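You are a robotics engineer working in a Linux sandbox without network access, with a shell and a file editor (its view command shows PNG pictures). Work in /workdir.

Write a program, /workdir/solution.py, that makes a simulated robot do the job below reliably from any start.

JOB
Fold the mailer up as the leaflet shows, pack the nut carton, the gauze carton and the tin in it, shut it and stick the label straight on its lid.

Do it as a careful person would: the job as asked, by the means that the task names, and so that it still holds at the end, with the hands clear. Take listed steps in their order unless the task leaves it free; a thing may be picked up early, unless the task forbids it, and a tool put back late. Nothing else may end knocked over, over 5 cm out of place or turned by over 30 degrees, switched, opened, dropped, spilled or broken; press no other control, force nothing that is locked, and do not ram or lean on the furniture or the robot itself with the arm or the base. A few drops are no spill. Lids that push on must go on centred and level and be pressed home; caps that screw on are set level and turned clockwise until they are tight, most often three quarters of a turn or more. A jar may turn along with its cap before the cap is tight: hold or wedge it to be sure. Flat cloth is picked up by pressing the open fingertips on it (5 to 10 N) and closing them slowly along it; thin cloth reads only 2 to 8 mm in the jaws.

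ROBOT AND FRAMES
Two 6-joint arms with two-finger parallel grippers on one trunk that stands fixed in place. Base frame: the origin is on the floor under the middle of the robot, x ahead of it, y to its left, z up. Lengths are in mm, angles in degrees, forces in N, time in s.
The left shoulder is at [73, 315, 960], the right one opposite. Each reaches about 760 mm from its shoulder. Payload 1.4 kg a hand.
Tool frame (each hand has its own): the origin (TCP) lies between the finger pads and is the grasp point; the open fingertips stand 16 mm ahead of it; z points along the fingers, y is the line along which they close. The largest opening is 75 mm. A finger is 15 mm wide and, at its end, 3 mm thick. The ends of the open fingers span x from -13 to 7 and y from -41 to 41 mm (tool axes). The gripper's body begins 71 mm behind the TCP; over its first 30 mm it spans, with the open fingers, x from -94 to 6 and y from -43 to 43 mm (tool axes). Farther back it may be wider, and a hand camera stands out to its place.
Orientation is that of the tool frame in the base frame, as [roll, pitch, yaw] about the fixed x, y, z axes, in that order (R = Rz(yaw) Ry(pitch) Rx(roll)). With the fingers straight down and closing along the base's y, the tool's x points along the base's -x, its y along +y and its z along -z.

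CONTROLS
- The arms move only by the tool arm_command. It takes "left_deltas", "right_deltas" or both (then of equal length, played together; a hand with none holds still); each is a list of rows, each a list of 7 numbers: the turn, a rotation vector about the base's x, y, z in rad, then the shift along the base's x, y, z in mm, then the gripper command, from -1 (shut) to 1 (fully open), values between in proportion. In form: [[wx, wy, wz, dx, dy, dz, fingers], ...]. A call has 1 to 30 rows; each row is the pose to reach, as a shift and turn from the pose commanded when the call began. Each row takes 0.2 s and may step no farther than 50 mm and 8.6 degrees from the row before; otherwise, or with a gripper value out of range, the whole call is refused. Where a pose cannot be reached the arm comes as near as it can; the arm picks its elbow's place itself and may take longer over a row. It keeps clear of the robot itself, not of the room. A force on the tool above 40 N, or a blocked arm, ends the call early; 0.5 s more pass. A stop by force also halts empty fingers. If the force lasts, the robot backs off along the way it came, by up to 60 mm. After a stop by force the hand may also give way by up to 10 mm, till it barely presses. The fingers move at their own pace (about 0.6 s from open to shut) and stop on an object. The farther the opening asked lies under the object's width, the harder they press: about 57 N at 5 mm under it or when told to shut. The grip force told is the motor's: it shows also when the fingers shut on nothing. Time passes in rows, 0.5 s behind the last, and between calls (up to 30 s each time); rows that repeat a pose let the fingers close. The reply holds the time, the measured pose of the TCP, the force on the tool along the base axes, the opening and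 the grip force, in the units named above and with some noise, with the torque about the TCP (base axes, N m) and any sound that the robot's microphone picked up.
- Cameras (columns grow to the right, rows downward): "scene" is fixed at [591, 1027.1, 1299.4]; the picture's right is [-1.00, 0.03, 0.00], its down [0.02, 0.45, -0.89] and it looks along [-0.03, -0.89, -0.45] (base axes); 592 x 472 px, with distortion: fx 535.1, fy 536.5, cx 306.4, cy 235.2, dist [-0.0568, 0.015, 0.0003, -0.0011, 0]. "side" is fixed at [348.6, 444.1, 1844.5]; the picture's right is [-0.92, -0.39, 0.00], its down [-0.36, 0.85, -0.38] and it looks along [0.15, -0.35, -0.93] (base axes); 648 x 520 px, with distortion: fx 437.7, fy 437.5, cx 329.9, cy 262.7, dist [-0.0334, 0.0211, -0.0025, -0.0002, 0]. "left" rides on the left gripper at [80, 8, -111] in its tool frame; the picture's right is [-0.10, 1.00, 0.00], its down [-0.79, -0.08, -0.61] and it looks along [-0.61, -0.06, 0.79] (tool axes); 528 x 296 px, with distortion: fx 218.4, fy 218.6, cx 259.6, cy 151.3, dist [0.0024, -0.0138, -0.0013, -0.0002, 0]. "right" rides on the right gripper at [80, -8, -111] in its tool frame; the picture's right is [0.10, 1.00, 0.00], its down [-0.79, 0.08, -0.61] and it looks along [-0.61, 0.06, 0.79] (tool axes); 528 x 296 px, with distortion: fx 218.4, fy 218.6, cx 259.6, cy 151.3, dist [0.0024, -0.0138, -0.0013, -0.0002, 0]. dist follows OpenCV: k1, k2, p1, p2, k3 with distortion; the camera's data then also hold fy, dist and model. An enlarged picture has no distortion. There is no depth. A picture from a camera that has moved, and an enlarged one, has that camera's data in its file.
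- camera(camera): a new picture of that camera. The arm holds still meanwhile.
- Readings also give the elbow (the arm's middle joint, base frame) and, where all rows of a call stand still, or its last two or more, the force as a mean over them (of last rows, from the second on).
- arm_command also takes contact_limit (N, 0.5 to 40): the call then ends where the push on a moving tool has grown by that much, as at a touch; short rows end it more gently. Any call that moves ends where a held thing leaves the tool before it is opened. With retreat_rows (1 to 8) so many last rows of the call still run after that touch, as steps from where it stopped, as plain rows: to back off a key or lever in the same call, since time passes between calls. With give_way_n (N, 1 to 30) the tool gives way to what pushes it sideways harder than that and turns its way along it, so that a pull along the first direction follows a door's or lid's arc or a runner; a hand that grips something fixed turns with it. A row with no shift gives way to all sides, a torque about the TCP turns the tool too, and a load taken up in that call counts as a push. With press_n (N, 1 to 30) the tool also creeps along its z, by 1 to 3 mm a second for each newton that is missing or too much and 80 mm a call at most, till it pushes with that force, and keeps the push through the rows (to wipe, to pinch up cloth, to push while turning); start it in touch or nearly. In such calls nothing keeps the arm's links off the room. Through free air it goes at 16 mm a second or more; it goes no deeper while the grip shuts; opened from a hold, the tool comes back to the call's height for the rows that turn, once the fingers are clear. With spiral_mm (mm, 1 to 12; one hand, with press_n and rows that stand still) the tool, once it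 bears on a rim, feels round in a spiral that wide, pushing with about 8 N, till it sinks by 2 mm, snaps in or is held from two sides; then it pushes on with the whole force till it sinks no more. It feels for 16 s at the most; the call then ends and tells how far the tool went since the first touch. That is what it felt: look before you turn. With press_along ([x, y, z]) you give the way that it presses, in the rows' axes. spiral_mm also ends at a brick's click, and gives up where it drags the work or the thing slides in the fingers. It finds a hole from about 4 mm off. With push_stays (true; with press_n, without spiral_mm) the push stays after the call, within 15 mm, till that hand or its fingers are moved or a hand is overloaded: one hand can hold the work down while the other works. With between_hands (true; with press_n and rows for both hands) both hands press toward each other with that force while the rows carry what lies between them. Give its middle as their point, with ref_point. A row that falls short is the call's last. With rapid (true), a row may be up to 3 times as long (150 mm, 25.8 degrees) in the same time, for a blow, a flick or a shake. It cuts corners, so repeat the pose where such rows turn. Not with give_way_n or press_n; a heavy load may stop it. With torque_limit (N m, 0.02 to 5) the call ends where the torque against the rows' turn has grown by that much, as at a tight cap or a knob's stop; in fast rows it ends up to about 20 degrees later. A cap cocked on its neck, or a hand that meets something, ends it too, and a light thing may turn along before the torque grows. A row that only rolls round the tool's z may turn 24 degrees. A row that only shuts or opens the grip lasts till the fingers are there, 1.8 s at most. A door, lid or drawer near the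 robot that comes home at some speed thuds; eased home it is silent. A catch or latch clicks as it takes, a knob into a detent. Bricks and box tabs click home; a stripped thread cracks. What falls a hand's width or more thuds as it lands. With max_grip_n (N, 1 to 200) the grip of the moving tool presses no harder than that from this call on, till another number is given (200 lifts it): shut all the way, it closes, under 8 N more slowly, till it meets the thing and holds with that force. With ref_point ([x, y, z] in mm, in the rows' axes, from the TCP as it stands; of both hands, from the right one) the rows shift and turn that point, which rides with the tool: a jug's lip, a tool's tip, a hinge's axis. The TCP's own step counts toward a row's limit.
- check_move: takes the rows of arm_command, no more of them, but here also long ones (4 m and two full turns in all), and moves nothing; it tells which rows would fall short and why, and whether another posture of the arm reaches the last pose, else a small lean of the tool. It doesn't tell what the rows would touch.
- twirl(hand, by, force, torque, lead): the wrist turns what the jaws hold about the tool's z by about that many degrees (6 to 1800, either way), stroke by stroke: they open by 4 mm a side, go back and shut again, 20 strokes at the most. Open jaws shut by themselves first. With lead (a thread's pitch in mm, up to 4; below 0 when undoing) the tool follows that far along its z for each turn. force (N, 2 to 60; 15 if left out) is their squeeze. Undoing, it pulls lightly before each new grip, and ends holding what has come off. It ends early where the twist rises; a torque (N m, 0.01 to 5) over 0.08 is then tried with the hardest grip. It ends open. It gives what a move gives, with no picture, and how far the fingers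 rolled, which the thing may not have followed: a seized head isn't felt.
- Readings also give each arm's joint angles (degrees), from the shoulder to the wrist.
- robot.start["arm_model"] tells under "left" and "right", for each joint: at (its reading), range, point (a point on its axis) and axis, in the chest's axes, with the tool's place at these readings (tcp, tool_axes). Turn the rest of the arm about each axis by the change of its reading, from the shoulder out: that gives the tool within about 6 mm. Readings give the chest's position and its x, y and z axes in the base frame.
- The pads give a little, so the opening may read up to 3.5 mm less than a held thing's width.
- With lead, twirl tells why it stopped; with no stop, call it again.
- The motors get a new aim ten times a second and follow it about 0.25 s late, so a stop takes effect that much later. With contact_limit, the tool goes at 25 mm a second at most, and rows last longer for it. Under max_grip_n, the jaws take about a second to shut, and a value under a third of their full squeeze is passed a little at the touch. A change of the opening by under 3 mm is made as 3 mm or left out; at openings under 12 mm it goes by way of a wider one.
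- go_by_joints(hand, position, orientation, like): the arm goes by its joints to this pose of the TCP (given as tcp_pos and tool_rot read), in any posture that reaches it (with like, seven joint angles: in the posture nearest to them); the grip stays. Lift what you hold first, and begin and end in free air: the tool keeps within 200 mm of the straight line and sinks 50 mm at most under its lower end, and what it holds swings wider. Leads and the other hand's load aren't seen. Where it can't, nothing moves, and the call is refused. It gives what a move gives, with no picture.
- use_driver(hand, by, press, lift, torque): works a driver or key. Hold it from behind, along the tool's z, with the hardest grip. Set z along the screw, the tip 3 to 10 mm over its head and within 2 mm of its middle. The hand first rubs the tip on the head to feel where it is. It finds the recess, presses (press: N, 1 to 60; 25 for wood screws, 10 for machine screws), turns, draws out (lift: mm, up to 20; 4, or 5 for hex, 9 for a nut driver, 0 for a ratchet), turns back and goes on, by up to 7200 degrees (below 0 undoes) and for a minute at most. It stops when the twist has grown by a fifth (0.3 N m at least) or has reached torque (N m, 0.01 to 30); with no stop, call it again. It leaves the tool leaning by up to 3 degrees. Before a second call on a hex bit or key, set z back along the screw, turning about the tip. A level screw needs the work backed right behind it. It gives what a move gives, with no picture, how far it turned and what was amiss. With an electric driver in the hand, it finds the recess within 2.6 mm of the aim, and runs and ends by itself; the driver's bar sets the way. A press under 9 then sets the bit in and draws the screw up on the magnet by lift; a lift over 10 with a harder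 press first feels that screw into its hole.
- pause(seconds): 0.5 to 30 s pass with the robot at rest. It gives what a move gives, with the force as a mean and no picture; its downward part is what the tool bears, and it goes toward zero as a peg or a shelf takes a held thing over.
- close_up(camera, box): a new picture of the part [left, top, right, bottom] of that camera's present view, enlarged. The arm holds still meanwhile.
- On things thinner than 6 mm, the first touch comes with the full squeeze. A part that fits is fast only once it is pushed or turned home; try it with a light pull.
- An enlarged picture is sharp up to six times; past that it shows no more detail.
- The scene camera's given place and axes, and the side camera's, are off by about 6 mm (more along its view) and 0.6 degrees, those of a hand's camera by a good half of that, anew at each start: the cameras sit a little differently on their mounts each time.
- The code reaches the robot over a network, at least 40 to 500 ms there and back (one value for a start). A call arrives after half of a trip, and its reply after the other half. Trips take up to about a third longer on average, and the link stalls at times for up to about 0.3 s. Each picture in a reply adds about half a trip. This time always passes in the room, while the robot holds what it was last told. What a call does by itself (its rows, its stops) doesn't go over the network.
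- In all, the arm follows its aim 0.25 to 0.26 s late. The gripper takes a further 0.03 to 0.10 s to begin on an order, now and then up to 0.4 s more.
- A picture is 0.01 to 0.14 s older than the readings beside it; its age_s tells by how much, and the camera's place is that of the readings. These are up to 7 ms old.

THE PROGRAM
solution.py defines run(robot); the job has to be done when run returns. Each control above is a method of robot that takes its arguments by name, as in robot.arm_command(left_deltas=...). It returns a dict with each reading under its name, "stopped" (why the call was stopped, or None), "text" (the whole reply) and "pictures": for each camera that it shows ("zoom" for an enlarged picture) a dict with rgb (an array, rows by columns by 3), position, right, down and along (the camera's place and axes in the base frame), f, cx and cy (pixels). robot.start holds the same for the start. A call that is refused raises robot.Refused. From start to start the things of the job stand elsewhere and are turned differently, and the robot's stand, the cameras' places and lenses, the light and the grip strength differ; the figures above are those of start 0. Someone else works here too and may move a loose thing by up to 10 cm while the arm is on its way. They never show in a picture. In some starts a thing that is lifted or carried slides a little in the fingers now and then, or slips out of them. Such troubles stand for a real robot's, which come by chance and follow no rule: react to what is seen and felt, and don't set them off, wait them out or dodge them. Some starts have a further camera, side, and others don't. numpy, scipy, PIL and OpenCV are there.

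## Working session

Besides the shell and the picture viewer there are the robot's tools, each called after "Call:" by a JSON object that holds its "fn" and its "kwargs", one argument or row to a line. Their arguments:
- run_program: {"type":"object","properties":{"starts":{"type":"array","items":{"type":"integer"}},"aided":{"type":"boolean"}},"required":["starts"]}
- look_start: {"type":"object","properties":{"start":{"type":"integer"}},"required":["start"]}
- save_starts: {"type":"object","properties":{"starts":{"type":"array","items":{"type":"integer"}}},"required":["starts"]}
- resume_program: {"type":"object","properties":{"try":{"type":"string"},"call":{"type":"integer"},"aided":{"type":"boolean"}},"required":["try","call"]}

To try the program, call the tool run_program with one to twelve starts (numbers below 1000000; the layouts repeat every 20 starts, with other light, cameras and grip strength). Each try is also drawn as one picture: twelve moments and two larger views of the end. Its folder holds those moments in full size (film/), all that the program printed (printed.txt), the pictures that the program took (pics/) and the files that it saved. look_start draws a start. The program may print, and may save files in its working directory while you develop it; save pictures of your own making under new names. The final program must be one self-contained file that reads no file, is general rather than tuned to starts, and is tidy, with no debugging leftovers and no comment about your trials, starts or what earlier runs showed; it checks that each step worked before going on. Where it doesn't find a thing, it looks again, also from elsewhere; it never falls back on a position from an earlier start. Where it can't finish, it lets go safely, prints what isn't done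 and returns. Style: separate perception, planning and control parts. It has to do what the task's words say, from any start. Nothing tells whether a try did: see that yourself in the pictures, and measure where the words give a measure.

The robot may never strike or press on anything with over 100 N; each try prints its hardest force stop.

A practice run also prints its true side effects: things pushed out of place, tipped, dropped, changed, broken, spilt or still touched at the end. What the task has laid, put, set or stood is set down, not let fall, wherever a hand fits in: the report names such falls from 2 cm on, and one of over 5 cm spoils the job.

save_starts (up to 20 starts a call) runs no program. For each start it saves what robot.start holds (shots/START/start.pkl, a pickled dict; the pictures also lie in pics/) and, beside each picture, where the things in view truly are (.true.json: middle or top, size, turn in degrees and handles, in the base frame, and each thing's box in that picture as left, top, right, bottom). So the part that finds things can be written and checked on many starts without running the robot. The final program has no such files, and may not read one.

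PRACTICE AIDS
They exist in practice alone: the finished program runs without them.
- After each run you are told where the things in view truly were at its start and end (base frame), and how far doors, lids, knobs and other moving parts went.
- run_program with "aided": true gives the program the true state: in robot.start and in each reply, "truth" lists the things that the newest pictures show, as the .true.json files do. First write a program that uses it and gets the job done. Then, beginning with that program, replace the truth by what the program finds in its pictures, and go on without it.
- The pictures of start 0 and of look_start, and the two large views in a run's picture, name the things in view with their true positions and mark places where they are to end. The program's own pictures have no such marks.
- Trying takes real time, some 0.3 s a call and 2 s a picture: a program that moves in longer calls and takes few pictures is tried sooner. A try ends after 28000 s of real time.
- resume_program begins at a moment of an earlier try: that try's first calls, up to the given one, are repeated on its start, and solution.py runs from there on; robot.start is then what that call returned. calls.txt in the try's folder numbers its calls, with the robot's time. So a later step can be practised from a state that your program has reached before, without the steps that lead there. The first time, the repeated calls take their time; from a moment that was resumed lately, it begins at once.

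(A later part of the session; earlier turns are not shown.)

Call:
{"fn": "run_program", "kwargs": {
  "starts": [126],
  "aided": true
}}

```text
start 126: the program ran to its end; ended at 1201 s after 458 calls; force stops 0; side effects: parcel lid is still touched; parcel flap is still touched; picture: runs/097_start126/film.png
truly, at the start (base frame, mm): mailer middle [453.0, -60.0, 741.0], turned -71.0 degrees; nut carton middle [453.0, 258.0, 758.0], turned 80.0 degrees; mailer inside top [456.0, -59.0, 743.0], turned -71.0 degrees; gauze carton middle [379.0, 271.0, 758.0], turned 80.0 degrees; tin middle [302.0, 285.0, 758.0], turned 80.0 degrees; label middle [483.0, -370.0, 815.0], turned -104.0 degrees; mailer left inner wall middle [388.0, 130.0, 741.0], turned to 0.0 degrees (shut 90.0, open 0.0); mailer left wall top middle [400.0, 94.0, 741.0], turned to 0.0 degrees (shut 90.0, open 0.0); order parts board middle [379.0, 271.0, 745.0], turned 80.0 degrees; mailer left front ear middle [334.0, 15.0, 741.0], turned to -0.0 degrees (shut 90.0, open 0.0); mailer left outer wall middle [413.0, 57.0, 741.0], turned to -0.0 degrees (shut 90.0, open 0.0); label feeder middle [523.0, -380.0, 777.0], turned -104.0 degrees; mailer left back ear middle [501.0, 71.0, 741.0], turned to 0.0 degrees (shut 90.0, open 0.0); mailer front wall middle [368.0, -89.0, 741.0], turned to 0.0 degrees (shut 90.0, open 0.0); mailer right front ear middle [404.0, -192.0, 741.0], turned to -0.0 degrees (shut 90.0, open 0.0); mailer left lid wing middle [587.0, 94.0, 741.0], turned to 0.0 degrees (shut 90.0, open 0.0)
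truly, at the end (base frame, mm): mailer middle [384.0, 34.0, 742.0], turned -92.0 degrees; nut carton middle [453.0, 258.0, 758.0], turned 80.0 degrees; mailer inside top [388.0, 34.0, 743.0], turned -92.0 degrees; gauze carton middle [379.0, 271.0, 758.0], turned 80.0 degrees; tin middle [302.0, 285.0, 758.0], turned 80.0 degrees; label middle [483.0, -370.0, 815.0], turned -104.0 degrees; mailer left lid wing middle [444.0, 135.0, 864.0], turned to 0.0 degrees (shut 90.0, open 0.0); mailer tuck flap middle [437.0, 32.0, 949.0], turned to 0.9 degrees (shut 90.0, open 0.0); mailer lid middle [440.0, 32.0, 865.0], turned to 4.7 degrees (shut 90.0, open 0.0); mailer left wall top middle [387.0, 119.0, 813.0], turned to 85.4 degrees (shut 90.0, open 0.0); mailer left back ear middle [419.0, 118.0, 777.0], turned to 89.5 degrees (shut 90.0, open 0.0); mailer left inner wall middle [387.0, 115.0, 778.0], turned to 94.0 degrees (shut 90.0, open 0.0); mailer left outer wall middle [387.0, 123.0, 777.0], turned to 89.6 degrees (shut 90.0, open 0.0); mailer back wall middle [440.0, 32.0, 777.0], turned to 87.2 degrees (shut 90.0, open 0.0); mailer left front ear middle [356.0, 120.0, 777.0], turned to 89.5 degrees (shut 90.0, open 0.0); mailer right lid wing middle [436.0, -71.0, 864.0], turned to -1.0 degrees (shut 90.0, open 0.0)
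truly, parts that move: mailer left inner wall turns from 90 (shut) to 0 (open) degrees: 0 at the start, -0.6 to 100.5 on the way, 94 at the end; mailer left wall top turns from 90 (shut) to 0 (open) degrees: 0 at the start, 0 to 97.7 on the way, 85.4 at the end; mailer left front ear turns from 90 (shut) to 0 (open) degrees: -0 at the start, -19.2 to 146.2 on the way, 89.5 at the end; mailer left outer wall turns from 90 (shut) to 0 (open) degrees: -0 at the start, -0 to 90.2 on the way, 89.6 at the end; mailer left back ear turns from 90 (shut) to 0 (open) degrees: 0 at the start, -1.3 to 161.9 on the way, 89.5 at the end; mailer front wall turns from 90 (shut) to 0 (open) degrees: 0 at the start, 0 to 143.5 on the way, 87.7 at the end; mailer right front ear turns from 90 (shut) to 0 (open) degrees: -0 at the start, -19.2 to 143.3 on the way, 74.4 at the end; mailer left lid wing turns from 90 (shut) to 0 (open) degrees: 0 at the start, 0 to 0 on the way, 0 at the end
EXC Failed('the side wall does not click home') build_right_side:2655 build_side:2645 until:2449
```

```bash
cd /workdir && cp tools/final_095.py solution.py; ./lg.sh 097_start126 '== build_right' 'EXC' | cut -c1-200 | head -60; grep '^look' runs/097_start126/log.txt | head -20 | cut -c1-170
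```

```text
== build_right_side 1179s cpu 69s
grip 2.3 l[-44.2 -57.6 36.6] e[2.6 2.5 2.4] F[2. 2. -1.] M[2. 8. 2.] 0 0
carried l[-151. -48.5 42.9] e[3.1 1.8 1.8] F[3. 3. -2.] M[-103. 16. 8.] -2 0
set l[-152.4 -51.9 34.8] e[4.5 5.2 3.8] F[1. 1. 10.] M[-105. 13. 2.] -2 0
look16 fit 0.58 0s [379.  36. -92.] | [-1. -1.] 0
peak r[53. 30.5 27.7] e[0. 0.8 3.4] F[2. -4. 2.] M[1. 12. 2.] -0 0 beR=152 B=90
look17 fit 0.58 1s [380.  36. -91.] beR=94 | [-0. -2.] 0
peak r[64. -28.7 27.4] e[-3.9 -5.1 4.7] F[3. -2. 1.] M[-0. 12. 2.] 0 0 feR=143 beR=90
look18 fit 0.47 4s [380.  37. -91.] feR=88 oR=88 tR=34 iR=61 | [-0. -2.] 0 ERR lid=5/1
lifted l[-40.5 -50.3 39.6] e[0.4 -0. -0.9] F[-0. 0. -3.] M[7. 15. 6.] -1 1 feR=85
under r[68.3 -14.2 73.3] e[-2.4 4.1 5.2] F[-0. -0. 2.] M[6. 11. 4.] -2 1
look19 fit 0.50 5s [377.  35. -92.] beR=90 oR=87 tR=51 iR=56 | [ 0. -2.] 0 ERR iR=56/1 ERR tR=51/1
grip 2.3 l[-60.8 52.4 155.3] e[0.1 1.3 -1.4] F[-0. 4. 0.] M[1. 11. 2.] -0 0
look20 fit 0.47 3s [378.  34. -92.] feR=85 beR=87 tR=47 | [ 2. -2.] 0
roll r[83.7 9.1 23.6] e[1.1 1.2 0.4] F[2. -3. 1.] M[1. 10. 1.] 0 0
pinch 9.0 0.1 r[78.1 15.2 40.1] e[6.7 -4.9 -10.1] F[1. -1. -3.] M[2. 10. 2.] 0 0 beR=95
palm 0 9.0 0.0 r[77.4 19.7 25.5] e[7.4 -9.4 -12. ] F[1. -2. 11.] M[2. 10. 1.] 0 0 lid=4 B=87 F=91
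palm 0 9.0 0.0 r[76.4 21.5 22.1] e[8.4 -11.2 -12.7] F[2. -3. 15.] M[2. 10. 1.] 0 0
palm 0 9.0 0.1 r[75.8 22.7 19.5] e[9. -12.4 -13. ] F[2. -3. 19.] M[2. 10. 1.] 0 0 beR=99 feR=88 lid=7 B=85
palm 0 9.0 0.0 r[75.7 22.8 18. ] e[9.1 -12.6 -14.1] F[2. -3. 21.] M[2. 10. 1.] 0 0
palm 0 9.0 0.0 r[75.5 23.1 16.1] e[9.3 -12.8 -14.1] F[2. -3. 24.] M[2. 10. 1.] 0 0 beR=101
palm 0 9.0 0.1 r[78.3 20.3 11. ] e[6.5 -10. -11. ] F[2. -3. 25.] M[2. 10. 1.] 0 0
palm 0 9.0 0.1 r[78.1 20.6 9.4] e[6.7 -10.3 -11.4] F[3. -4. 29.] M[2. 10. 1.] 0 0 lid=9 B=83
look21 fit 0.47 4s [377.  34. -92.] lid=5 feR=77 tR=36 iR=61 | [ 1. -1.] 0
roll r[83.8 8.4 23.3] e[1. 1.9 0.7] F[3. -2. 2.] M[2. 11. 2.] -0 0 beR=90 feR=81 lid=4 B=88 F=88
pinch 8.6 0.1 r[80. 18.6 39.1] e[4.8 -8.3 -9.1] F[-0. -1. -3.] M[2. 12. 2.] -0 0
palm 0 8.6 0.1 r[78.5 20.5 25.1] e[6.3 -10.2 -11.6] F[2. -3. 11.] M[2. 12. 1.] -0 0 feR=83 F=91
palm 0 8.6 0.1 r[77.2 22.4 22.7] e[7.6 -12.1 -13.2] F[2. -2. 15.] M[2. 12. 1.] -0 0 beR=94
palm 0 8.6 0.1 r[76.6 23. 19.9] e[8.2 -12.7 -13.4] F[3. -2. 19.] M[2. 12. 1.] -0 0 beR=97 feR=86 lid=6 B=86
palm 0 8.2 0.0 r[76.1 24.4 17.2] e[8.7 -14.1 -13.3] F[5. -4. 20.] M[2. 12. 1.] -0 0 beR=100 lid=8 B=84
palm 0 8.6 0.0 r[77.4 22.6 15. ] e[7.4 -12.3 -13. ] F[2. -1. 23.] M[2. 12. 1.] -0 0
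palm 0 8.6 0.1 r[78.6 20.8 10.9] e[6.2 -10.5 -10.9] F[3. -1. 25.] M[2. 12. 1.] -0 0
palm 0 8.6 0.1 r[78.1 22.1 9.3] e[6.7 -11.8 -11.4] F[1. -3. 27.] M[1. 11. 1.] -0 0 beR=102 feR=87
look22 fit 0.47 4s [376.  35. -92.] feR=77 tR=48 iR=62 | [ 1. -2.] 0
roll r[84.5 9. 23.3] e[0.3 1.3 0.7] F[3. -2. 2.] M[1. 10. 2.] -0 0 beR=90 feR=83 lid=4 B=88 F=88
pinch 10.1 0.1 r[78.1 17.6 39.1] e[6.7 -7.3 -9.1] F[0. -1. -3.] M[1. 10. 2.] -0 0 beR=94
palm 0 10.1 0.1 r[76.3 19.9 25.6] e[8.5 -9.6 -12.2] F[2. -2. 11.] M[1. 10. 1.] -0 0 feR=85 F=91
palm 0 10.1 0.0 r[76.2 21. 23.3] e[8.6 -10.7 -13.8] F[2. -2. 15.] M[1. 10. 1.] -0 0 beR=96
palm 0 10.1 0.0 r[75.4 21.9 20.4] e[9.4 -11.6 -13.9] F[2. -2. 18.] M[1. 10. 1.] -0 0 beR=99 feR=87 lid=6 B=86
palm 0 10.1 0.0 r[74.6 23. 17.9] e[10.2 -12.8 -14. ] F[2. -3. 21.] M[1. 10. 1.] -0 0 beR=103
palm 0 9.8 0.0 r[74.7 24.1 15.7] e[10.1 -13.8 -13.7] F[4. -5. 22.] M[1. 10. 1.] -0 0 feR=89 lid=9 B=83
palm 0 9.0 0.1 r[82. 22.3 10.1] e[2.8 -12. -10.2] F[2. -2. 24.] M[1. 10. 1.] -0 0 beR=90 feR=83
palm 0 9.0 0.0 r[82.5 21.6 8.1] e[2.3 -11.3 -10.1] F[1. -3. 27.] M[1. 10. 1.] -0 0
look23 fit 0.46 4s [374.  35. -92.] feR=76 tR=48 iR=60 | [ 0. -2.] 0
roll r[83.2 9.6 23.7] e[1.6 0.7 0.3] F[1. -3. 1.] M[1. 11. 2.] -0 0 lid=4 B=88 F=88
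pinch 8.2 0.1 r[77.6 17.6 41.3] e[7.2 -7.4 -11.3] F[0. -1. -2.] M[1. 11. 2.] -0 0 beR=97
palm 0 8.2 0.0 r[81.2 20.4 24.6] e[3.6 -10.1 -11.1] F[1. -1. 10.] M[1. 11. 1.] -0 0 beR=90 F=91
palm 0 8.2 0.0 r[78.6 22.5 21.9] e[6.2 -12.2 -12.4] F[2. -2. 15.] M[1. 11. 1.] -0 0 feR=86
palm 0 8.2 0.1 r[78.2 23. 18.8] e[6.6 -12.7 -12.4] F[3. -3. 19.] M[1. 11. 1.] -0 0 beR=93 lid=6 B=86
palm 0 8.2 0.0 r[77.1 23.7 17.6] e[7.7 -13.4 -13.7] F[1. -3. 21.] M[1. 11. 1.] -0 0 beR=96 feR=88
palm 0 8.2 0.0 r[77.4 23.2 16. ] e[7.4 -12.9 -14. ] F[2. -3. 24.] M[1. 11. 1.] -0 0
palm 0 8.2 0.0 r[78.9 21.7 10.8] e[5.9 -11.4 -10.9] F[3. -3. 25.] M[1. 11. 1.] -0 0 beR=98
palm 0 8.2 0.1 r[79.3 22. 8.9] e[5.5 -11.7 -10.9] F[3. -3. 27.] M[1. 11. 1.] -0 0 lid=9 B=83
look24 fit 0.46 3s [373.  36. -92.] feR=79 tR=48 iR=64 | [ 0. -2.] 0
EXC Failed('the side wall does not click home') build_right_side:2655 build_side:2645 until:2449
look1 fit 0.49 3s [395. -63. -82.] | [1. 0.] 1
look2 fit 0.48 3s [389. -61. -87.] | [ 1. -1.] 0
look3 fit 0.49 5s [399. -55. -92.] tilt=10 B=9 | [ 1. -1.] 0
look4 fit 0.49 4s [389. -63. -96.] tilt=25 F=56 B=25 | [ 1. -1.] 0
look5 fit 0.47 5s [389. -62. -96.] F=85 feL=-7 feR=-7 | [1. 0.] 0
look6 fit 0.56 3s [388. -62. -96.] tilt=1 B=80 | [ 0. -0.] 1
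look7 fit 0.61 0s [387. -62. -96.] B=89 | [ 1. -0.] 0
look8 fit 0.61 1s [386. -62. -96.] beL=97 | [ 0. -1.] 0
look9 fit 0.57 3s [385. -63. -97.] B=81 | [ 0. -1.] 0
look10 fit 0.57 0s [386. -59. -89.] F=88 | [ 0. -1.] 0
look11 fit 0.57 1s [386. -59. -89.] feL=89 | [ 0. -0.] 0
look12 fit 0.57 3s [377. -70. -90.] oL=44 | [ 0. -1.] 0
look13 fit 0.59 0s [377. -71. -90.] B=88 | [ 0. -1.] 0
look14 fit 0.61 0s [377. -70. -90.] F=89 beL=90 oL=90 tL=82 iL=98 | [ 1. -2.] 1
look15 fit 0.61 3s [377. -70. -90.] | [ 0. -1.] 1
look16 fit 0.58 0s [379.  36. -92.] | [-1. -1.] 0
look17 fit 0.58 1s [380.  36. -91.] beR=94 | [-0. -2.] 0
look18 fit 0.47 4s [380.  37. -91.] feR=88 oR=88 tR=34 iR=61 | [-0. -2.] 0 ERR lid=5/1
look19 fit 0.50 5s [377.  35. -92.] beR=90 oR=87 tR=51 iR=56 | [ 0. -2.] 0 ERR iR=56/1 ERR tR=51/1
look20 fit 0.47 3s [378.  34. -92.] feR=85 beR=87 tR=47 | [ 2. -2.] 0
```

```bash
cd /workdir && cat > /tmp/t.py <<'EOF'
import sys;sys.path.insert(0,'/workdir')
from lib import *
import lib
P=lib._print
D={d['tag']:d for d in load('runs/097_start126/views.pkl')}
ims=[]
for tag in 'look17','look18':
    d=D[tag];w,vs=reload(d);w.locked={'tilt':(0,.5),**{k+'L':(a,.5) for k,a in SIDE_WALL.items()}}
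    P(tag,{abbr(k):round(a) for k,a in w.folds.items()},{c:(p[0].round(),round(float(p[1]),2)) for c,p in w.palettes.items()})
    for name in ANGLES: w.expect(name,*w.locked.get(name,(None,np.hypot(w.doubt(name),1))))
    w.observe(vs,4)
    for v in vs:
        s,n=likeness(w,[v]);P(v.camera,{abbr(k):f'{a:.0f}/{b:.0f}' for k,a,b in zip(PANELS,s,n) if b})
        for st in {},dict(outerR=88,topR=34,innerR=61):
            s,n=likeness(w,[v],st,carried_by('outerR'),1.5);P('    ',{abbr(k):f'{a:.0f}/{b:.0f}' for k,a,b in zip(PANELS,s,n) if b})
        if tag=='look18':
            im=v.rgb.copy();_,px,_,_,seen=w.edges_in(v,w.panels())
            for p in px[seen]: cv2.circle(im,(int(p[0]+.5),int(p[1]+.5)),1,(255,0,0),-1)
            ims+= [im,np.uint8(np.dstack([v.card*255]*3)),np.uint8(np.clip(np.dstack([np.hypot(v.slope_x,v.slope_y),0*v.card])/0.08,0,1)*255)]
sheet(ims,size=(500,360))
EOF
python3 /tmp/t.py; sed -n '/^def survey_blank/,/^def likeness/p' src/see.py;  sed -n '/^def .*palette/,/^def /p' src/see.py
```

```text
look17 {'tilt': 1, 'F': 89, 'B': 88, 'lid': 4, 'tuck': 0, 'feL': 90, 'beL': 90, 'oL': 91, 'tL': 82, 'iL': 98, 'wL': 0, 'feR': -6, 'beR': 90, 'oR': -1, 'tR': 3, 'iR': 1, 'wR': 1} {'left': (array([176., 159., 135.]), 0.11), 'right': (array([150., 145., 131.]), 0.12), 'scene': (array([200., 183., 158.]), 0.1), 'side': (array([167., 155., 135.]), 0.16)}
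right {'base': '14/23', 'F': '29/45', 'B': '12/24', 'tuck': '27/42', 'oL': '1/2', 'tL': '8/13', 'wL': '14/22', 'feR': '1/1', 'beR': '21/37', 'oR': '4/6', 'wR': '24/37'}
     {'oR': '4/6'}
     {'oR': '-4/19', 'tR': '0/17', 'iR': '1/53'}
scene {'F': '16/29', 'tuck': '3/4', 'oL': '31/49', 'tL': '4/14', 'wL': '24/37', 'feR': '14/22', 'iR': '2/13'}
     {'iR': '3/13'}
     {'iR': '3/12'}
side {'base': '23/49', 'B': '20/31', 'tL': '4/7', 'beR': '23/39', 'oR': '16/27', 'tR': '3/4', 'iR': '20/40'}
     {'oR': '17/27', 'tR': '3/4', 'iR': '23/40'}
     {'oR': '14/33', 'tR': '6/17', 'iR': '11/53'}
look18 {'tilt': 1, 'F': 88, 'B': 88, 'lid': 5, 'tuck': 0, 'feL': 90, 'beL': 90, 'oL': 91, 'tL': 82, 'iL': 98, 'wL': 1, 'feR': 89, 'beR': 94, 'oR': -1, 'tR': 2, 'iR': 1, 'wR': 2} {'left': (array([176., 159., 135.]), 0.11), 'right': (array([150., 145., 131.]), 0.12), 'scene': (array([200., 183., 158.]), 0.1), 'side': (array([167., 155., 135.]), 0.16)}
right {'base': '14/23', 'F': '28/46', 'B': '11/25', 'tuck': '27/41', 'oL': '1/2', 'tL': '8/13', 'wL': '14/22', 'feR': '11/18', 'beR': '21/36', 'oR': '4/6', 'wR': '24/37'}
     {'oR': '4/6'}
     {'oR': '-3/19', 'tR': '2/17', 'iR': '1/53'}
scene {'F': '17/31', 'tuck': '3/4', 'oL': '30/48', 'tL': '4/14', 'wL': '24/37', 'oR': '9/15', 'tR': '1/2', 'iR': '-2/16', 'wR': '1/2'}
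     {'oR': '9/15', 'tR': '1/2', 'iR': '0/16'}
     {'iR': '2/13'}
side {'base': '18/39', 'B': '20/31', 'oL': '1/2', 'tL': '4/6', 'feR': '27/41', 'beR': '23/39', 'oR': '19/30', 'tR': '3/4', 'iR': '19/40'}
     {'oR': '19/30', 'tR': '3/4', 'iR': '22/40'}
     {'oR': '25/44', 'tR': '11/17', 'iR': '15/53'}
def survey_blank(world, views):
    """Find the flat blank in the first views, and with it the cameras' colours and errors. Returns whether it was found."""
    by_camera = {view.camera: [v for v in views if v.camera == view.camera] for view in views}
    world.palettes = {camera: find_palette(by_camera[camera]) for camera in HANDS}
    found = find_blank([world.adopt(view) for view in views if view.camera in HANDS])
    if found is None:
        return False
    world.may_have_slid(30, 10, found[0])
    spots = vec((-170, -20, CARD), (170, -20, CARD), (0, 220, CARD))
    for view, pixels in [(view, view.project(apply(place, spots))) for view, place in found[1]]:
        world.observe_spots(view, spots, pixels, 4.0)
    world.observe([view for view, _ in found[1]])
    palettes = {camera: find_palette([world.adopt(v) for v in own], world.ground) for camera, own in by_camera.items()}
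    world.palettes.update({camera: palette for camera, palette in palettes.items() if palette})
    used = [view for view, _ in found[1]]
    world.observe([world.adopt(view) for view in views if view.camera in world.palettes and view not in used])
    return True


def likeness(world, views, folds=None, panels=PANELS, slack=0.5):
def find_palette(views, place=None):
    """The mat's colour in one camera's views, and the card's tint beside it; None if they show too little. Without the
    flat blank's place, the mat is taken to be the greyer half of the table."""
    if place is None:
        colours = colours_at(views, WORK_AREA)
        ranked = colours[np.argsort(tint_of(colours / 128))]
        mat, card = (ranked[int(a * len(ranked)):int(b * len(ranked))] for a, b in ((.15, .45), (.8, .95)))
    else:
        off = off_blank(place, TABLE_MAP)
        mat, card = colours_at(views, WORK_AREA & (off > 25) & (off < 150)), colours_at(views, off < -12)
    if min(len(mat), len(card)) < 150:
        return None
    mat = np.median(mat, 0) + 1
    return mat, max(0.1, np.median(tint_of(card / mat)))


def find_blank(views):
```

View /tmp/m.jpg

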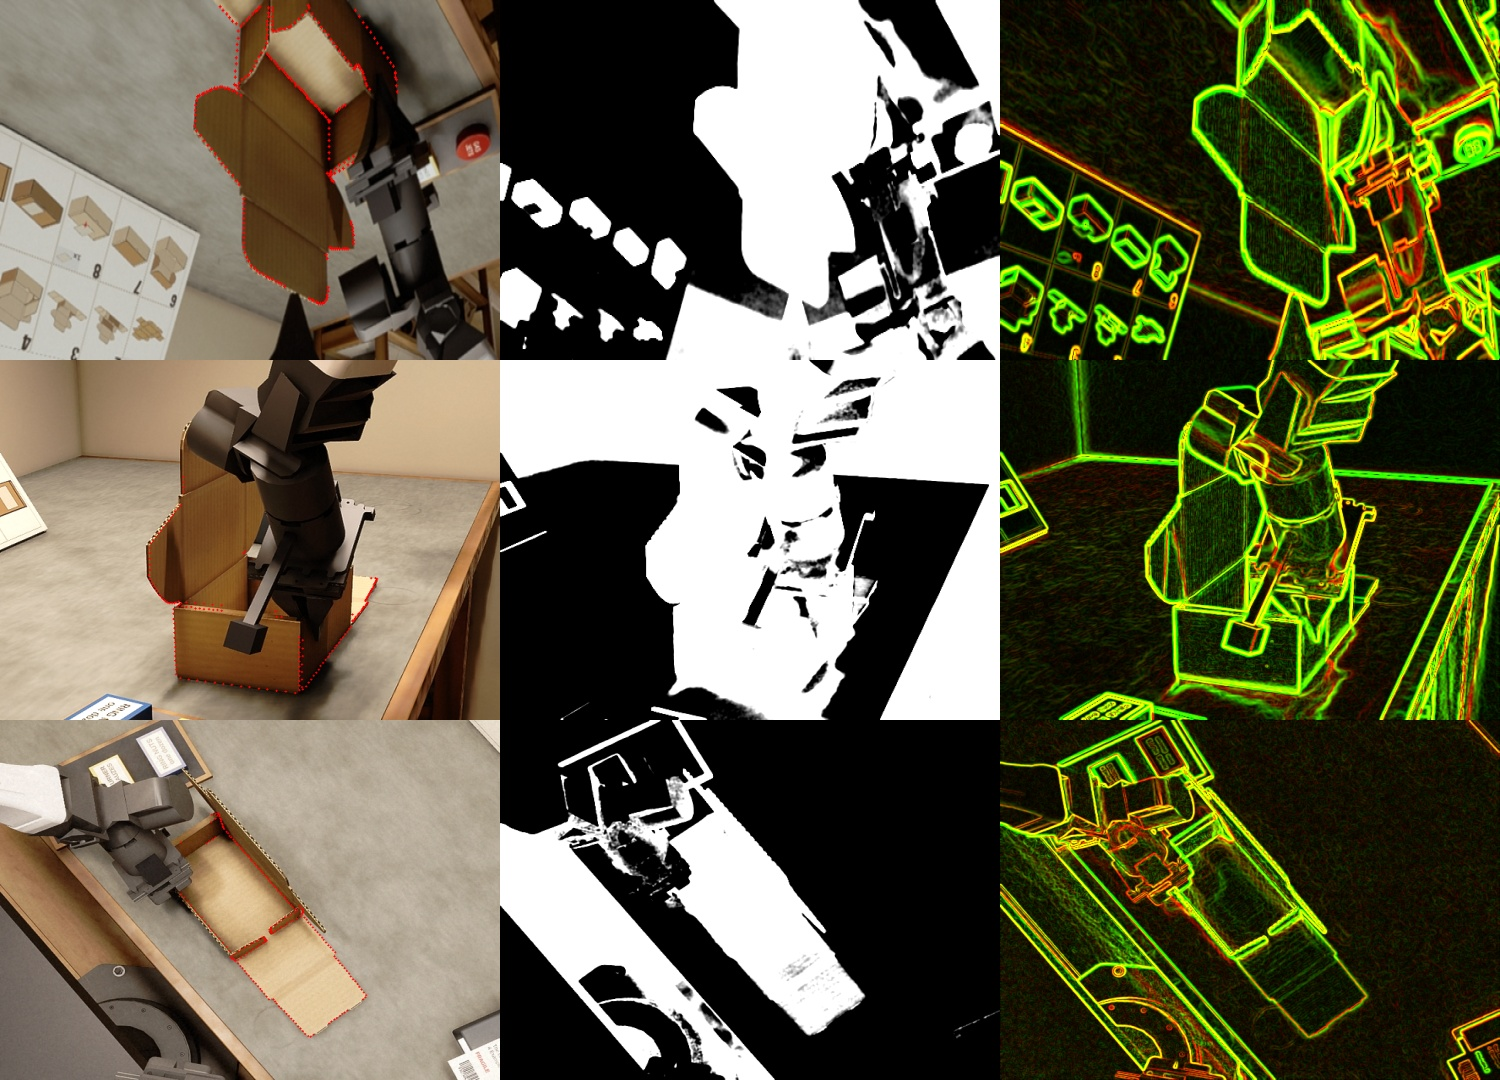

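```bash
cd /workdir && sed -n '/^def viewing/,/^def /p' src/plan.py; nproc; ls -d runs/09[0-7]_*/views.pkl | wc -l; cp lib.py /tmp/lib0.py; cat > tools/reg2.py <<'EOF'
"""tracker regression, compact: python3 tools/reg2.py LIB 'glob' [noside]  -> /tmp/reg_LIB[_noside].pkl"""
import sys,glob,importlib,os,pickle,time
os.environ['OMP_NUM_THREADS']='1';os.environ['OPENBLAS_NUM_THREADS']='1'
sys.path[:0]=['/workdir','/tmp']
L=importlib.import_module(sys.argv[1]);np=L.np;L.cv2.setNumThreads(1);NS=len(sys.argv)>3
def one(run):
    out={}
    log=open(run+'/log.txt').read().split('\n');locks={};cur={};side='L'
    for l in log:
        if l.startswith('== build_right'): cur['tilt']=(0,.5);side='R'
        if l.startswith('palm 2'): cur.update({k+side:(a,.5) for k,a in L.SIDE_WALL.items()})
        if l.startswith('== pack'): cur.update(front=(89,2),back=(89,2))
        if l.startswith('dipped'): cur.update(wingL=(90,1),wingR=(90,1))
        if l.startswith('== stick'): cur.update(tuck=(90,1))
        if l.startswith('look'): locks[l.split()[0]]=dict(cur)
    for d in L.load(run+'/views.pkl'):
        if d['tag'] not in locks: continue
        if NS:
            if not any(v['camera']=='side' for v in d['views']): continue
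            d['views']=[v for v in d['views'] if v['camera']!='side']
        w,vs=L.reload(d);w.locked=locks[d['tag']];e=w.folds;s=L.track_mailer(w,vs,d['former'])
        out[run[5:].replace('start',''),int(d['tag'][4:])]=s,w.folds,d['fresh'],e,d['former']
    return out
if __name__=='__main__':
    from multiprocessing import Pool
    R={}
    with Pool() as p:
        for r in p.imap_unordered(one,sorted(os.path.dirname(f) for f in glob.glob('runs/'+sys.argv[2]+'/views.pkl'))): R.update(r)
    pickle.dump(R,open(f'/tmp/reg_{sys.argv[1]}{"_ns"*NS}.pkl','wb'))
EOF
cat > tools/cmp.py <<'EOF'
import sys,pickle
ab=lambda n:n.replace('front_ear','fe').replace('back_ear','be').replace('outer','o').replace('inner','i').replace('wing','w').replace('top','t')
Rs=[pickle.load(open(f'/tmp/reg_{n}.pkl','rb')) for n in sys.argv[1:]];bad=[0]*len(Rs)
for k in sorted(set.intersection(*map(set,Rs))):
    t=Rs[0][k][2];row=[]
    for c in Rs[0][k][1]:
        v=[R[k][1][c] for R in Rs];lim=18 if c[:3] in('top','inn') else 8
        wrong=[c in t and abs(a-t[c])>lim for a in v];bad=[b+x for b,x in zip(bad,wrong)]
        if max(v)-min(v)>lim or any(wrong): row.append(f"{ab(c)}="+'/'.join(f'{a:.0f}' for a in v)+(f" T{t[c]:.0f}" if c in t else '')+f" e{Rs[0][k][3][c]:.0f}")
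    if row: print(*k,'/'.join(f'{R[k][0]:.2f}' for R in Rs),'; '.join(row))
print(len(Rs[0]),'looks; wrong',bad)
EOF
time timeout 570 python3 tools/reg2.py lib0 '09[2347]_*'; python3 tools/cmp.py lib0
```

```text
def viewing(hand, target, bearing, dip, distance, rolls=(0,)):
    """The hand's camera looks at a point, from about this far, along about this bearing and dip."""
    def path(turn, steeper, farther, off, roll):
        along = rot(UP, bearing + turn) @ rot((0, 1, 0), min(dip + steeper, 89))[:, 0]
        right = rot(along, roll) @ unit(np.cross(UP, along))
        axes = rot(right, off - 16) @ np.column_stack([right, np.cross(along, right), along])
        return [Goal(frame(axes, target - along * (distance + farther)) @ inverse(MOUNTS[hand]), 0)]
    changes = product(range(-40, 41, 10), range(-18, 19, 6), (-50, 0, 50), (-6, 0, 6), rolls)
    return [(np.square(np.divide(c, (25, 15, 70, 15, 200))).sum(), *c) for c in changes], path


def hovering(hand, middle, ahead, aside, height, lean, slant, twist, gap):
2
39
real	9m30.009s
user	0m0.423s
sys	0m0.081s
Traceback (most recent call last):
  File "/workdir/tools/cmp.py", line 3, in <module>
    Rs=[pickle.load(open(f'/tmp/reg_{n}.pkl','rb')) for n in sys.argv[1:]];bad=[0]*len(Rs)
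                    ~~~~^^^^^^^^^^^^^^^^^^^^^^^^^^
FileNotFoundError: [Errno 2] No such file or directory: '/tmp/reg_lib0.pkl'
```

```bash
cd /workdir && cat > /tmp/e.py <<'EOF'
exec(open('/tmp/sub.py').read())
sub('see',"""            surprise = min(abs(state.get(name, world.folds[name]) - folds[name]) for folds in (expected, former))
            cost = 3 * bool(state) + min(surprise, 40) / (8 if name in unsure else 3)
            return likeness(world, views, state, panels, 1.5)[0].sum() - cost
""","""            changes = state.get(name, world.folds[name]) - vec(expected[name], former[name])
            folded_by_itself = name not in unsure and changes.min() > 0
            surprise = min(*np.abs(changes), 120 if folded_by_itself else 40) / (8 if name in unsure else 3)
            return likeness(world, views, state, panels, 1.5, 0.4)[0].sum() - 3 * bool(state) - surprise
""")
sub('see','''slack=0.5):
    """For each panel, how well its cut edges show within this many mm of the model's, and over how many samples. Once
    the box stands, the lid's edges count only away from it, where they cannot be taken for the walls'."""''','''slack=0.5, outline=0.0):
    """For each panel, how well its cut edges show within this many mm of the model's, and over how many samples. An edge
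    with no card beyond it counts more by `outline`. Once the box stands, the lid's edges count only away from it, where
    they cannot be taken for the walls'."""''')
sub('see',"""            strength = edge_strength(view, pixels, normals, cut, offsets).max(1)
            card = sample(view.card, pixels - (reach + 2) * normals)
            merit = np.tanh(strength / 0.06) * (0.3 + 0.7 * card) + 0.3 * card - 0.65 - (points[:, 2] < TABLE - 4)
""","""            edge = np.tanh(edge_strength(view, pixels, normals, cut, offsets).max(1) / 0.06)
            card, beyond = (sample(view.card, pixels + off * normals) for off in (-reach - 2, offsets[:, -1:] + 3))
            merit = edge * (0.3 + card * (0.7 + outline * (1 - beyond))) + 0.3 * card - 0.65 - (points[:, 2] < TABLE - 4)
""")
EOF
python3 /tmp/e.py; ./mk.sh < /dev/null; cp tools/final_095.py solution.py; cp lib.py /tmp/lib1.py
(python3 tools/reg2.py lib0 '09[347]_*'; python3 tools/reg2.py lib1 '09[347]_*'; python3 tools/cmp.py lib0 lib1)
```

```text
Still running in the background as job /tmp/bash_jobs.1000/ecda138fce30 (pid 12542).
```

```bash
ls -la /tmp/reg_*.pkl; ps aux --sort=-%cpu | head -6 | cut -c1-170; free -m
```

```text
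-rw-r--r-- 1 agent agent 1448603 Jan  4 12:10 /tmp/reg_lib0.pkl
-rw-r--r-- 1 agent agent 1448603 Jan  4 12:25 /tmp/reg_lib1.pkl
USER       PID %CPU %MEM    VSZ   RSS TTY      STAT START   TIME COMMAND
root      9866  0.5  0.0      0     0 ?        I    07:25   1:38 [kdamond.0]
root         1  0.4  0.3  67996 15156 ?        S<Ll Jan03   4:05 /process_api --firecracker-init --addr 0.0.0.0:2024 --max-ws-buffer-size 32768 --block-local-connections 
root        15  0.0  0.0      0     0 ?        I    Jan03   0:07 [rcu_preempt]
root     12563  0.0  0.0      0     0 ?        I    11:59   0:00 [kworker/1:1-events_power_efficient]
               total        used        free      shared  buff/cache   available
Mem:            3984         375        3159          13         696        3609
Swap:              0           0           0
```

```bash
cat /tmp/bash_jobs.1000/ecda138fce30/std* | cut -c1-200
```

```text
093_81 10 0.57/0.57 feL=74/77 T54 e89
093_81 11 0.59/0.59 iL=20/20 T-0 e-3
093_81 13 0.59/0.59 tL=19/19 T39 e20; iL=21/21 T1 e18
093_81 15 0.58/0.58 tL=19/19 T39 e20; iL=21/21 T1 e19
093_81 17 0.59/0.59 tL=19/19 T39 e20; iL=21/21 T0 e19
093_88 12 0.57/0.57 beL=103/103 T95 e100
093_89 38 0.52/0.52 wR=88/76 T89 e88
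093_92 20 0.59/0.57 feR=35/-1 T33 e89
093_98 33 0.46/0.46 wR=78/78 T89 e86
094_100 13 0.57/0.57 beL=100/100 T91 e100
094_100 14 0.56/0.56 beL=100/100 T91 e100
094_100 15 0.55/0.55 beL=101/101 T91 e100
094_101 34 0.39/0.39 lid=80/80 T92 e90
094_103 41 0.47/0.47 lid=82/82 T92 e90
094_107 15 0.58/0.53 tL=87/48 T77 e-1; iL=101/48 e-1
097_126 18 0.47/0.57 oR=88/-1 e-1; tR=34/3 e2; iR=61/1 e1
097_126 19 0.50/0.59 oR=87/0 e48; tR=51/3 T1 e34; iR=56/-0 T1 e61
955 looks; wrong [np.int64(17), np.int64(18)]
```

```bash
cd /workdir && cat > tools/few.py <<'EOF'
import sys,types,re
sys.path.insert(0,'/workdir')
src=open('/workdir/lib.py').read()
def variant(*subs):
    s=src
    for a,b in subs: assert a in s,a;s=s.replace(a,b)
    m=types.ModuleType('v');exec(s,m.__dict__);return m
def case(L,run,n):
    run='/workdir/runs/'+run.replace('_','_start');cur={};side='L'
    for l in open(run+'/log.txt'):
        if l.startswith('== build_right'): cur['tilt']=(0,.5);side='R'
        if l.startswith('palm 2'): cur.update({k+side:(a,.5) for k,a in L.SIDE_WALL.items()})
        if l.startswith('== pack'): cur.update(front=(89,2),back=(89,2))
        if l.startswith('dipped'): cur.update(wingL=(90,1),wingR=(90,1))
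        if l.startswith('== stick'): cur.update(tuck=(90,1))
        if l.startswith(f'look{n} '): break
    return next(d for d in L.load(run+'/views.pkl') if d['tag']==f'look{n}'),cur
def track(L,c,noside=False):
    d,locks=c
    if noside: d=dict(d,views=[v for v in d['views'] if v['camera']!='side'])
    w,vs=L.reload(d);w.locked=locks;return L.track_mailer(w,vs,d['former']),w,vs
EOF
cat > /tmp/t.py <<'EOF'
sys=__import__('sys');sys.path.insert(0,'/workdir/tools')
from few import *
L=variant()
C=[(case(L,r,n),k) for r,n,k in [('093_89',38,'wingR'),('093_92',20,'front_earR'),('094_107',15,'topL'),('097_126',18,'outerR'),('097_126',19,'outerR'),('097_126',20,'outerR'),('097_126',21,'outerR')]]
for o,cap in (0,40),(0,120),(.2,120),(.4,40),(.4,120):
    V=variant(('1.5, 0.4)[0]',f'1.5, {o})[0]'),('120 if folded',f'{cap} if folded'))
    print(o,cap,[(lambda r:f'{r[1].folds[k]:.0f}({r[0]:.2f})')(track(V,c)) for c,k in C],flush=True)
EOF
python3 /tmp/t.py
```

```text
0 40 ['88(0.52)', '35(0.59)', '87(0.58)', '88(0.47)', '87(0.50)', '87(0.47)', '90(0.47)']
0 120 ['88(0.52)', '35(0.59)', '48(0.53)', '-1(0.57)', '87(0.50)', '87(0.47)', '90(0.47)']
0.2 120 ['76(0.52)', '-1(0.57)', '48(0.53)', '-1(0.57)', '0(0.59)', '87(0.47)', '92(0.51)']
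0.4 40 ['76(0.52)', '-1(0.57)', '87(0.58)', '-1(0.57)', '0(0.59)', '87(0.47)', '90(0.47)']
0.4 120 ['76(0.52)', '-1(0.57)', '48(0.53)', '-1(0.57)', '0(0.59)', '87(0.47)', '90(0.47)']
```

```bash
cd /workdir && cat > /tmp/e.py <<'EOF'
exec(open('/tmp/sub.py').read())
sub('see',"""            return likeness(world, views, state, panels, 1.5, 0.4)[0].sum() - 3 * bool(state) - surprise
""","""            score = likeness(world, views, state, panels, 1.5, 0.4 * name.startswith('outer'))[0].sum()
            return score - 3 * bool(state) - surprise
""")
sub('job',"""        self.approach(hand, work[0])
        rig.move({hand: work[1:top + 1]}, speed=6)
""","""        self.approach(hand, work[0])
        self.world.expect(name)
        rig.move({hand: work[1:top + 1]}, speed=6)
""")
sub('job',"""        rig.sounds.clear()
""","""        for name, angle in SIDE_WALL.items():
            world.expect(name + tag, angle, 8)
        rig.sounds.clear()
""")
sub('job',"""        for name, angle in SIDE_WALL.items():
            if rig.sounds.count('click') > 1:
                world.lock(name + tag, angle, 0.5)
            else:
                world.expect(name + tag, angle, 8)
""","""        if rig.sounds.count('click') > 1:
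            for name, angle in SIDE_WALL.items():
                world.lock(name + tag, angle, 0.5)
""")
sub('job',"""        self.world.expect('outer' + tag, 48)
""","")
sub('job',"""        rig.move({hand: work[1:3]}, speed=5)
""","""        self.world.expect('outer' + tag, 48)
        rig.move({hand: work[1:3]}, speed=5)
""")
a="""        self.world.expect('tuck', 51, 6)
        self.world.expect('lid', 13, 6)
"""
sub('job',a,"");b="        rig.move({hand: work[2:8]}, speed=5, turn=4)\n";sub('job',b,a+b)
a="""        for name, value in ('tilt', 25), ('back', 25), ('front', 56):
            self.world.expect(name, value)
"""
sub('job',a,"");b="        rig.move({hand: [Goal(g.pose, 0, -3 * UP) for g in work[11:-2]]}, speed=5)\n";sub('job',b,a+b)
a="""        world.expect('lid', 44)
        world.expect('tuck', 120)
"""
sub('job',a,"");b="        rig.move({hand: work[1:]}, speed=5)\n";sub('job',b,a+b)
a="""        self.world.expect('lid', 90)
        self.world.expect('tuck', 89)
"""
sub('job',a,"");b="        self.rig.move({hand: work[1:-2]}, speed=4)\n";sub('job',b,a+b)
put('job','build_side','''
    def build_side(self, hand, tag, place):
        """The back wall is held while its ear is folded, unless the other side already braces it."""
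        def fold_ears():
            self.fold_in(hand, 'back_ear' + tag, 153, front if self.world.locked else back)
            self.fold_in(hand, 'front_ear' + tag, 151, front)
            front()

        def stand_flap_up():
            self.until(self.past('outer' + tag, 30), 'the side flap does not rise',
                       *[partial(self.raise_flap, hand, tag)] * 4, ready=fold_ears)
            back()

        front = partial(self.keep_wall, OTHER[hand], 'front', place, dict(roll=-14 * ACROSS[tag]))
        back = partial(self.keep_wall, OTHER[hand], 'back', place)
        self.until(lambda: 'outer' + tag in self.world.locked, 'the side wall does not click home',
                   *[partial(self.roll, hand, tag)] * 4, ready=stand_flap_up)
''')
EOF
python3 /tmp/e.py; ./mk.sh < /tmp/full.py; diff <(cat tools/src_095/job.py) src/job.py | grep -c '^[<>]'; cp -r src tools/src_098; cat lg.sh
```

```text
36
#!/bin/bash
# lg.sh run_start [from-pattern] [to-pattern]
sed -n "/${2:-.}/,/${3:-ZZZZ}/p" /workdir/runs/$1*/log.txt | grep -v 'why\|gap \|near\|^front\|^back\|^wing\|^lower\|^lid' | sed -E 's/ ERR (t|i|fe|be)[LR]=[0-9]+\/(8[0-9]|9[0-9])//g' | cut -c1-170
```

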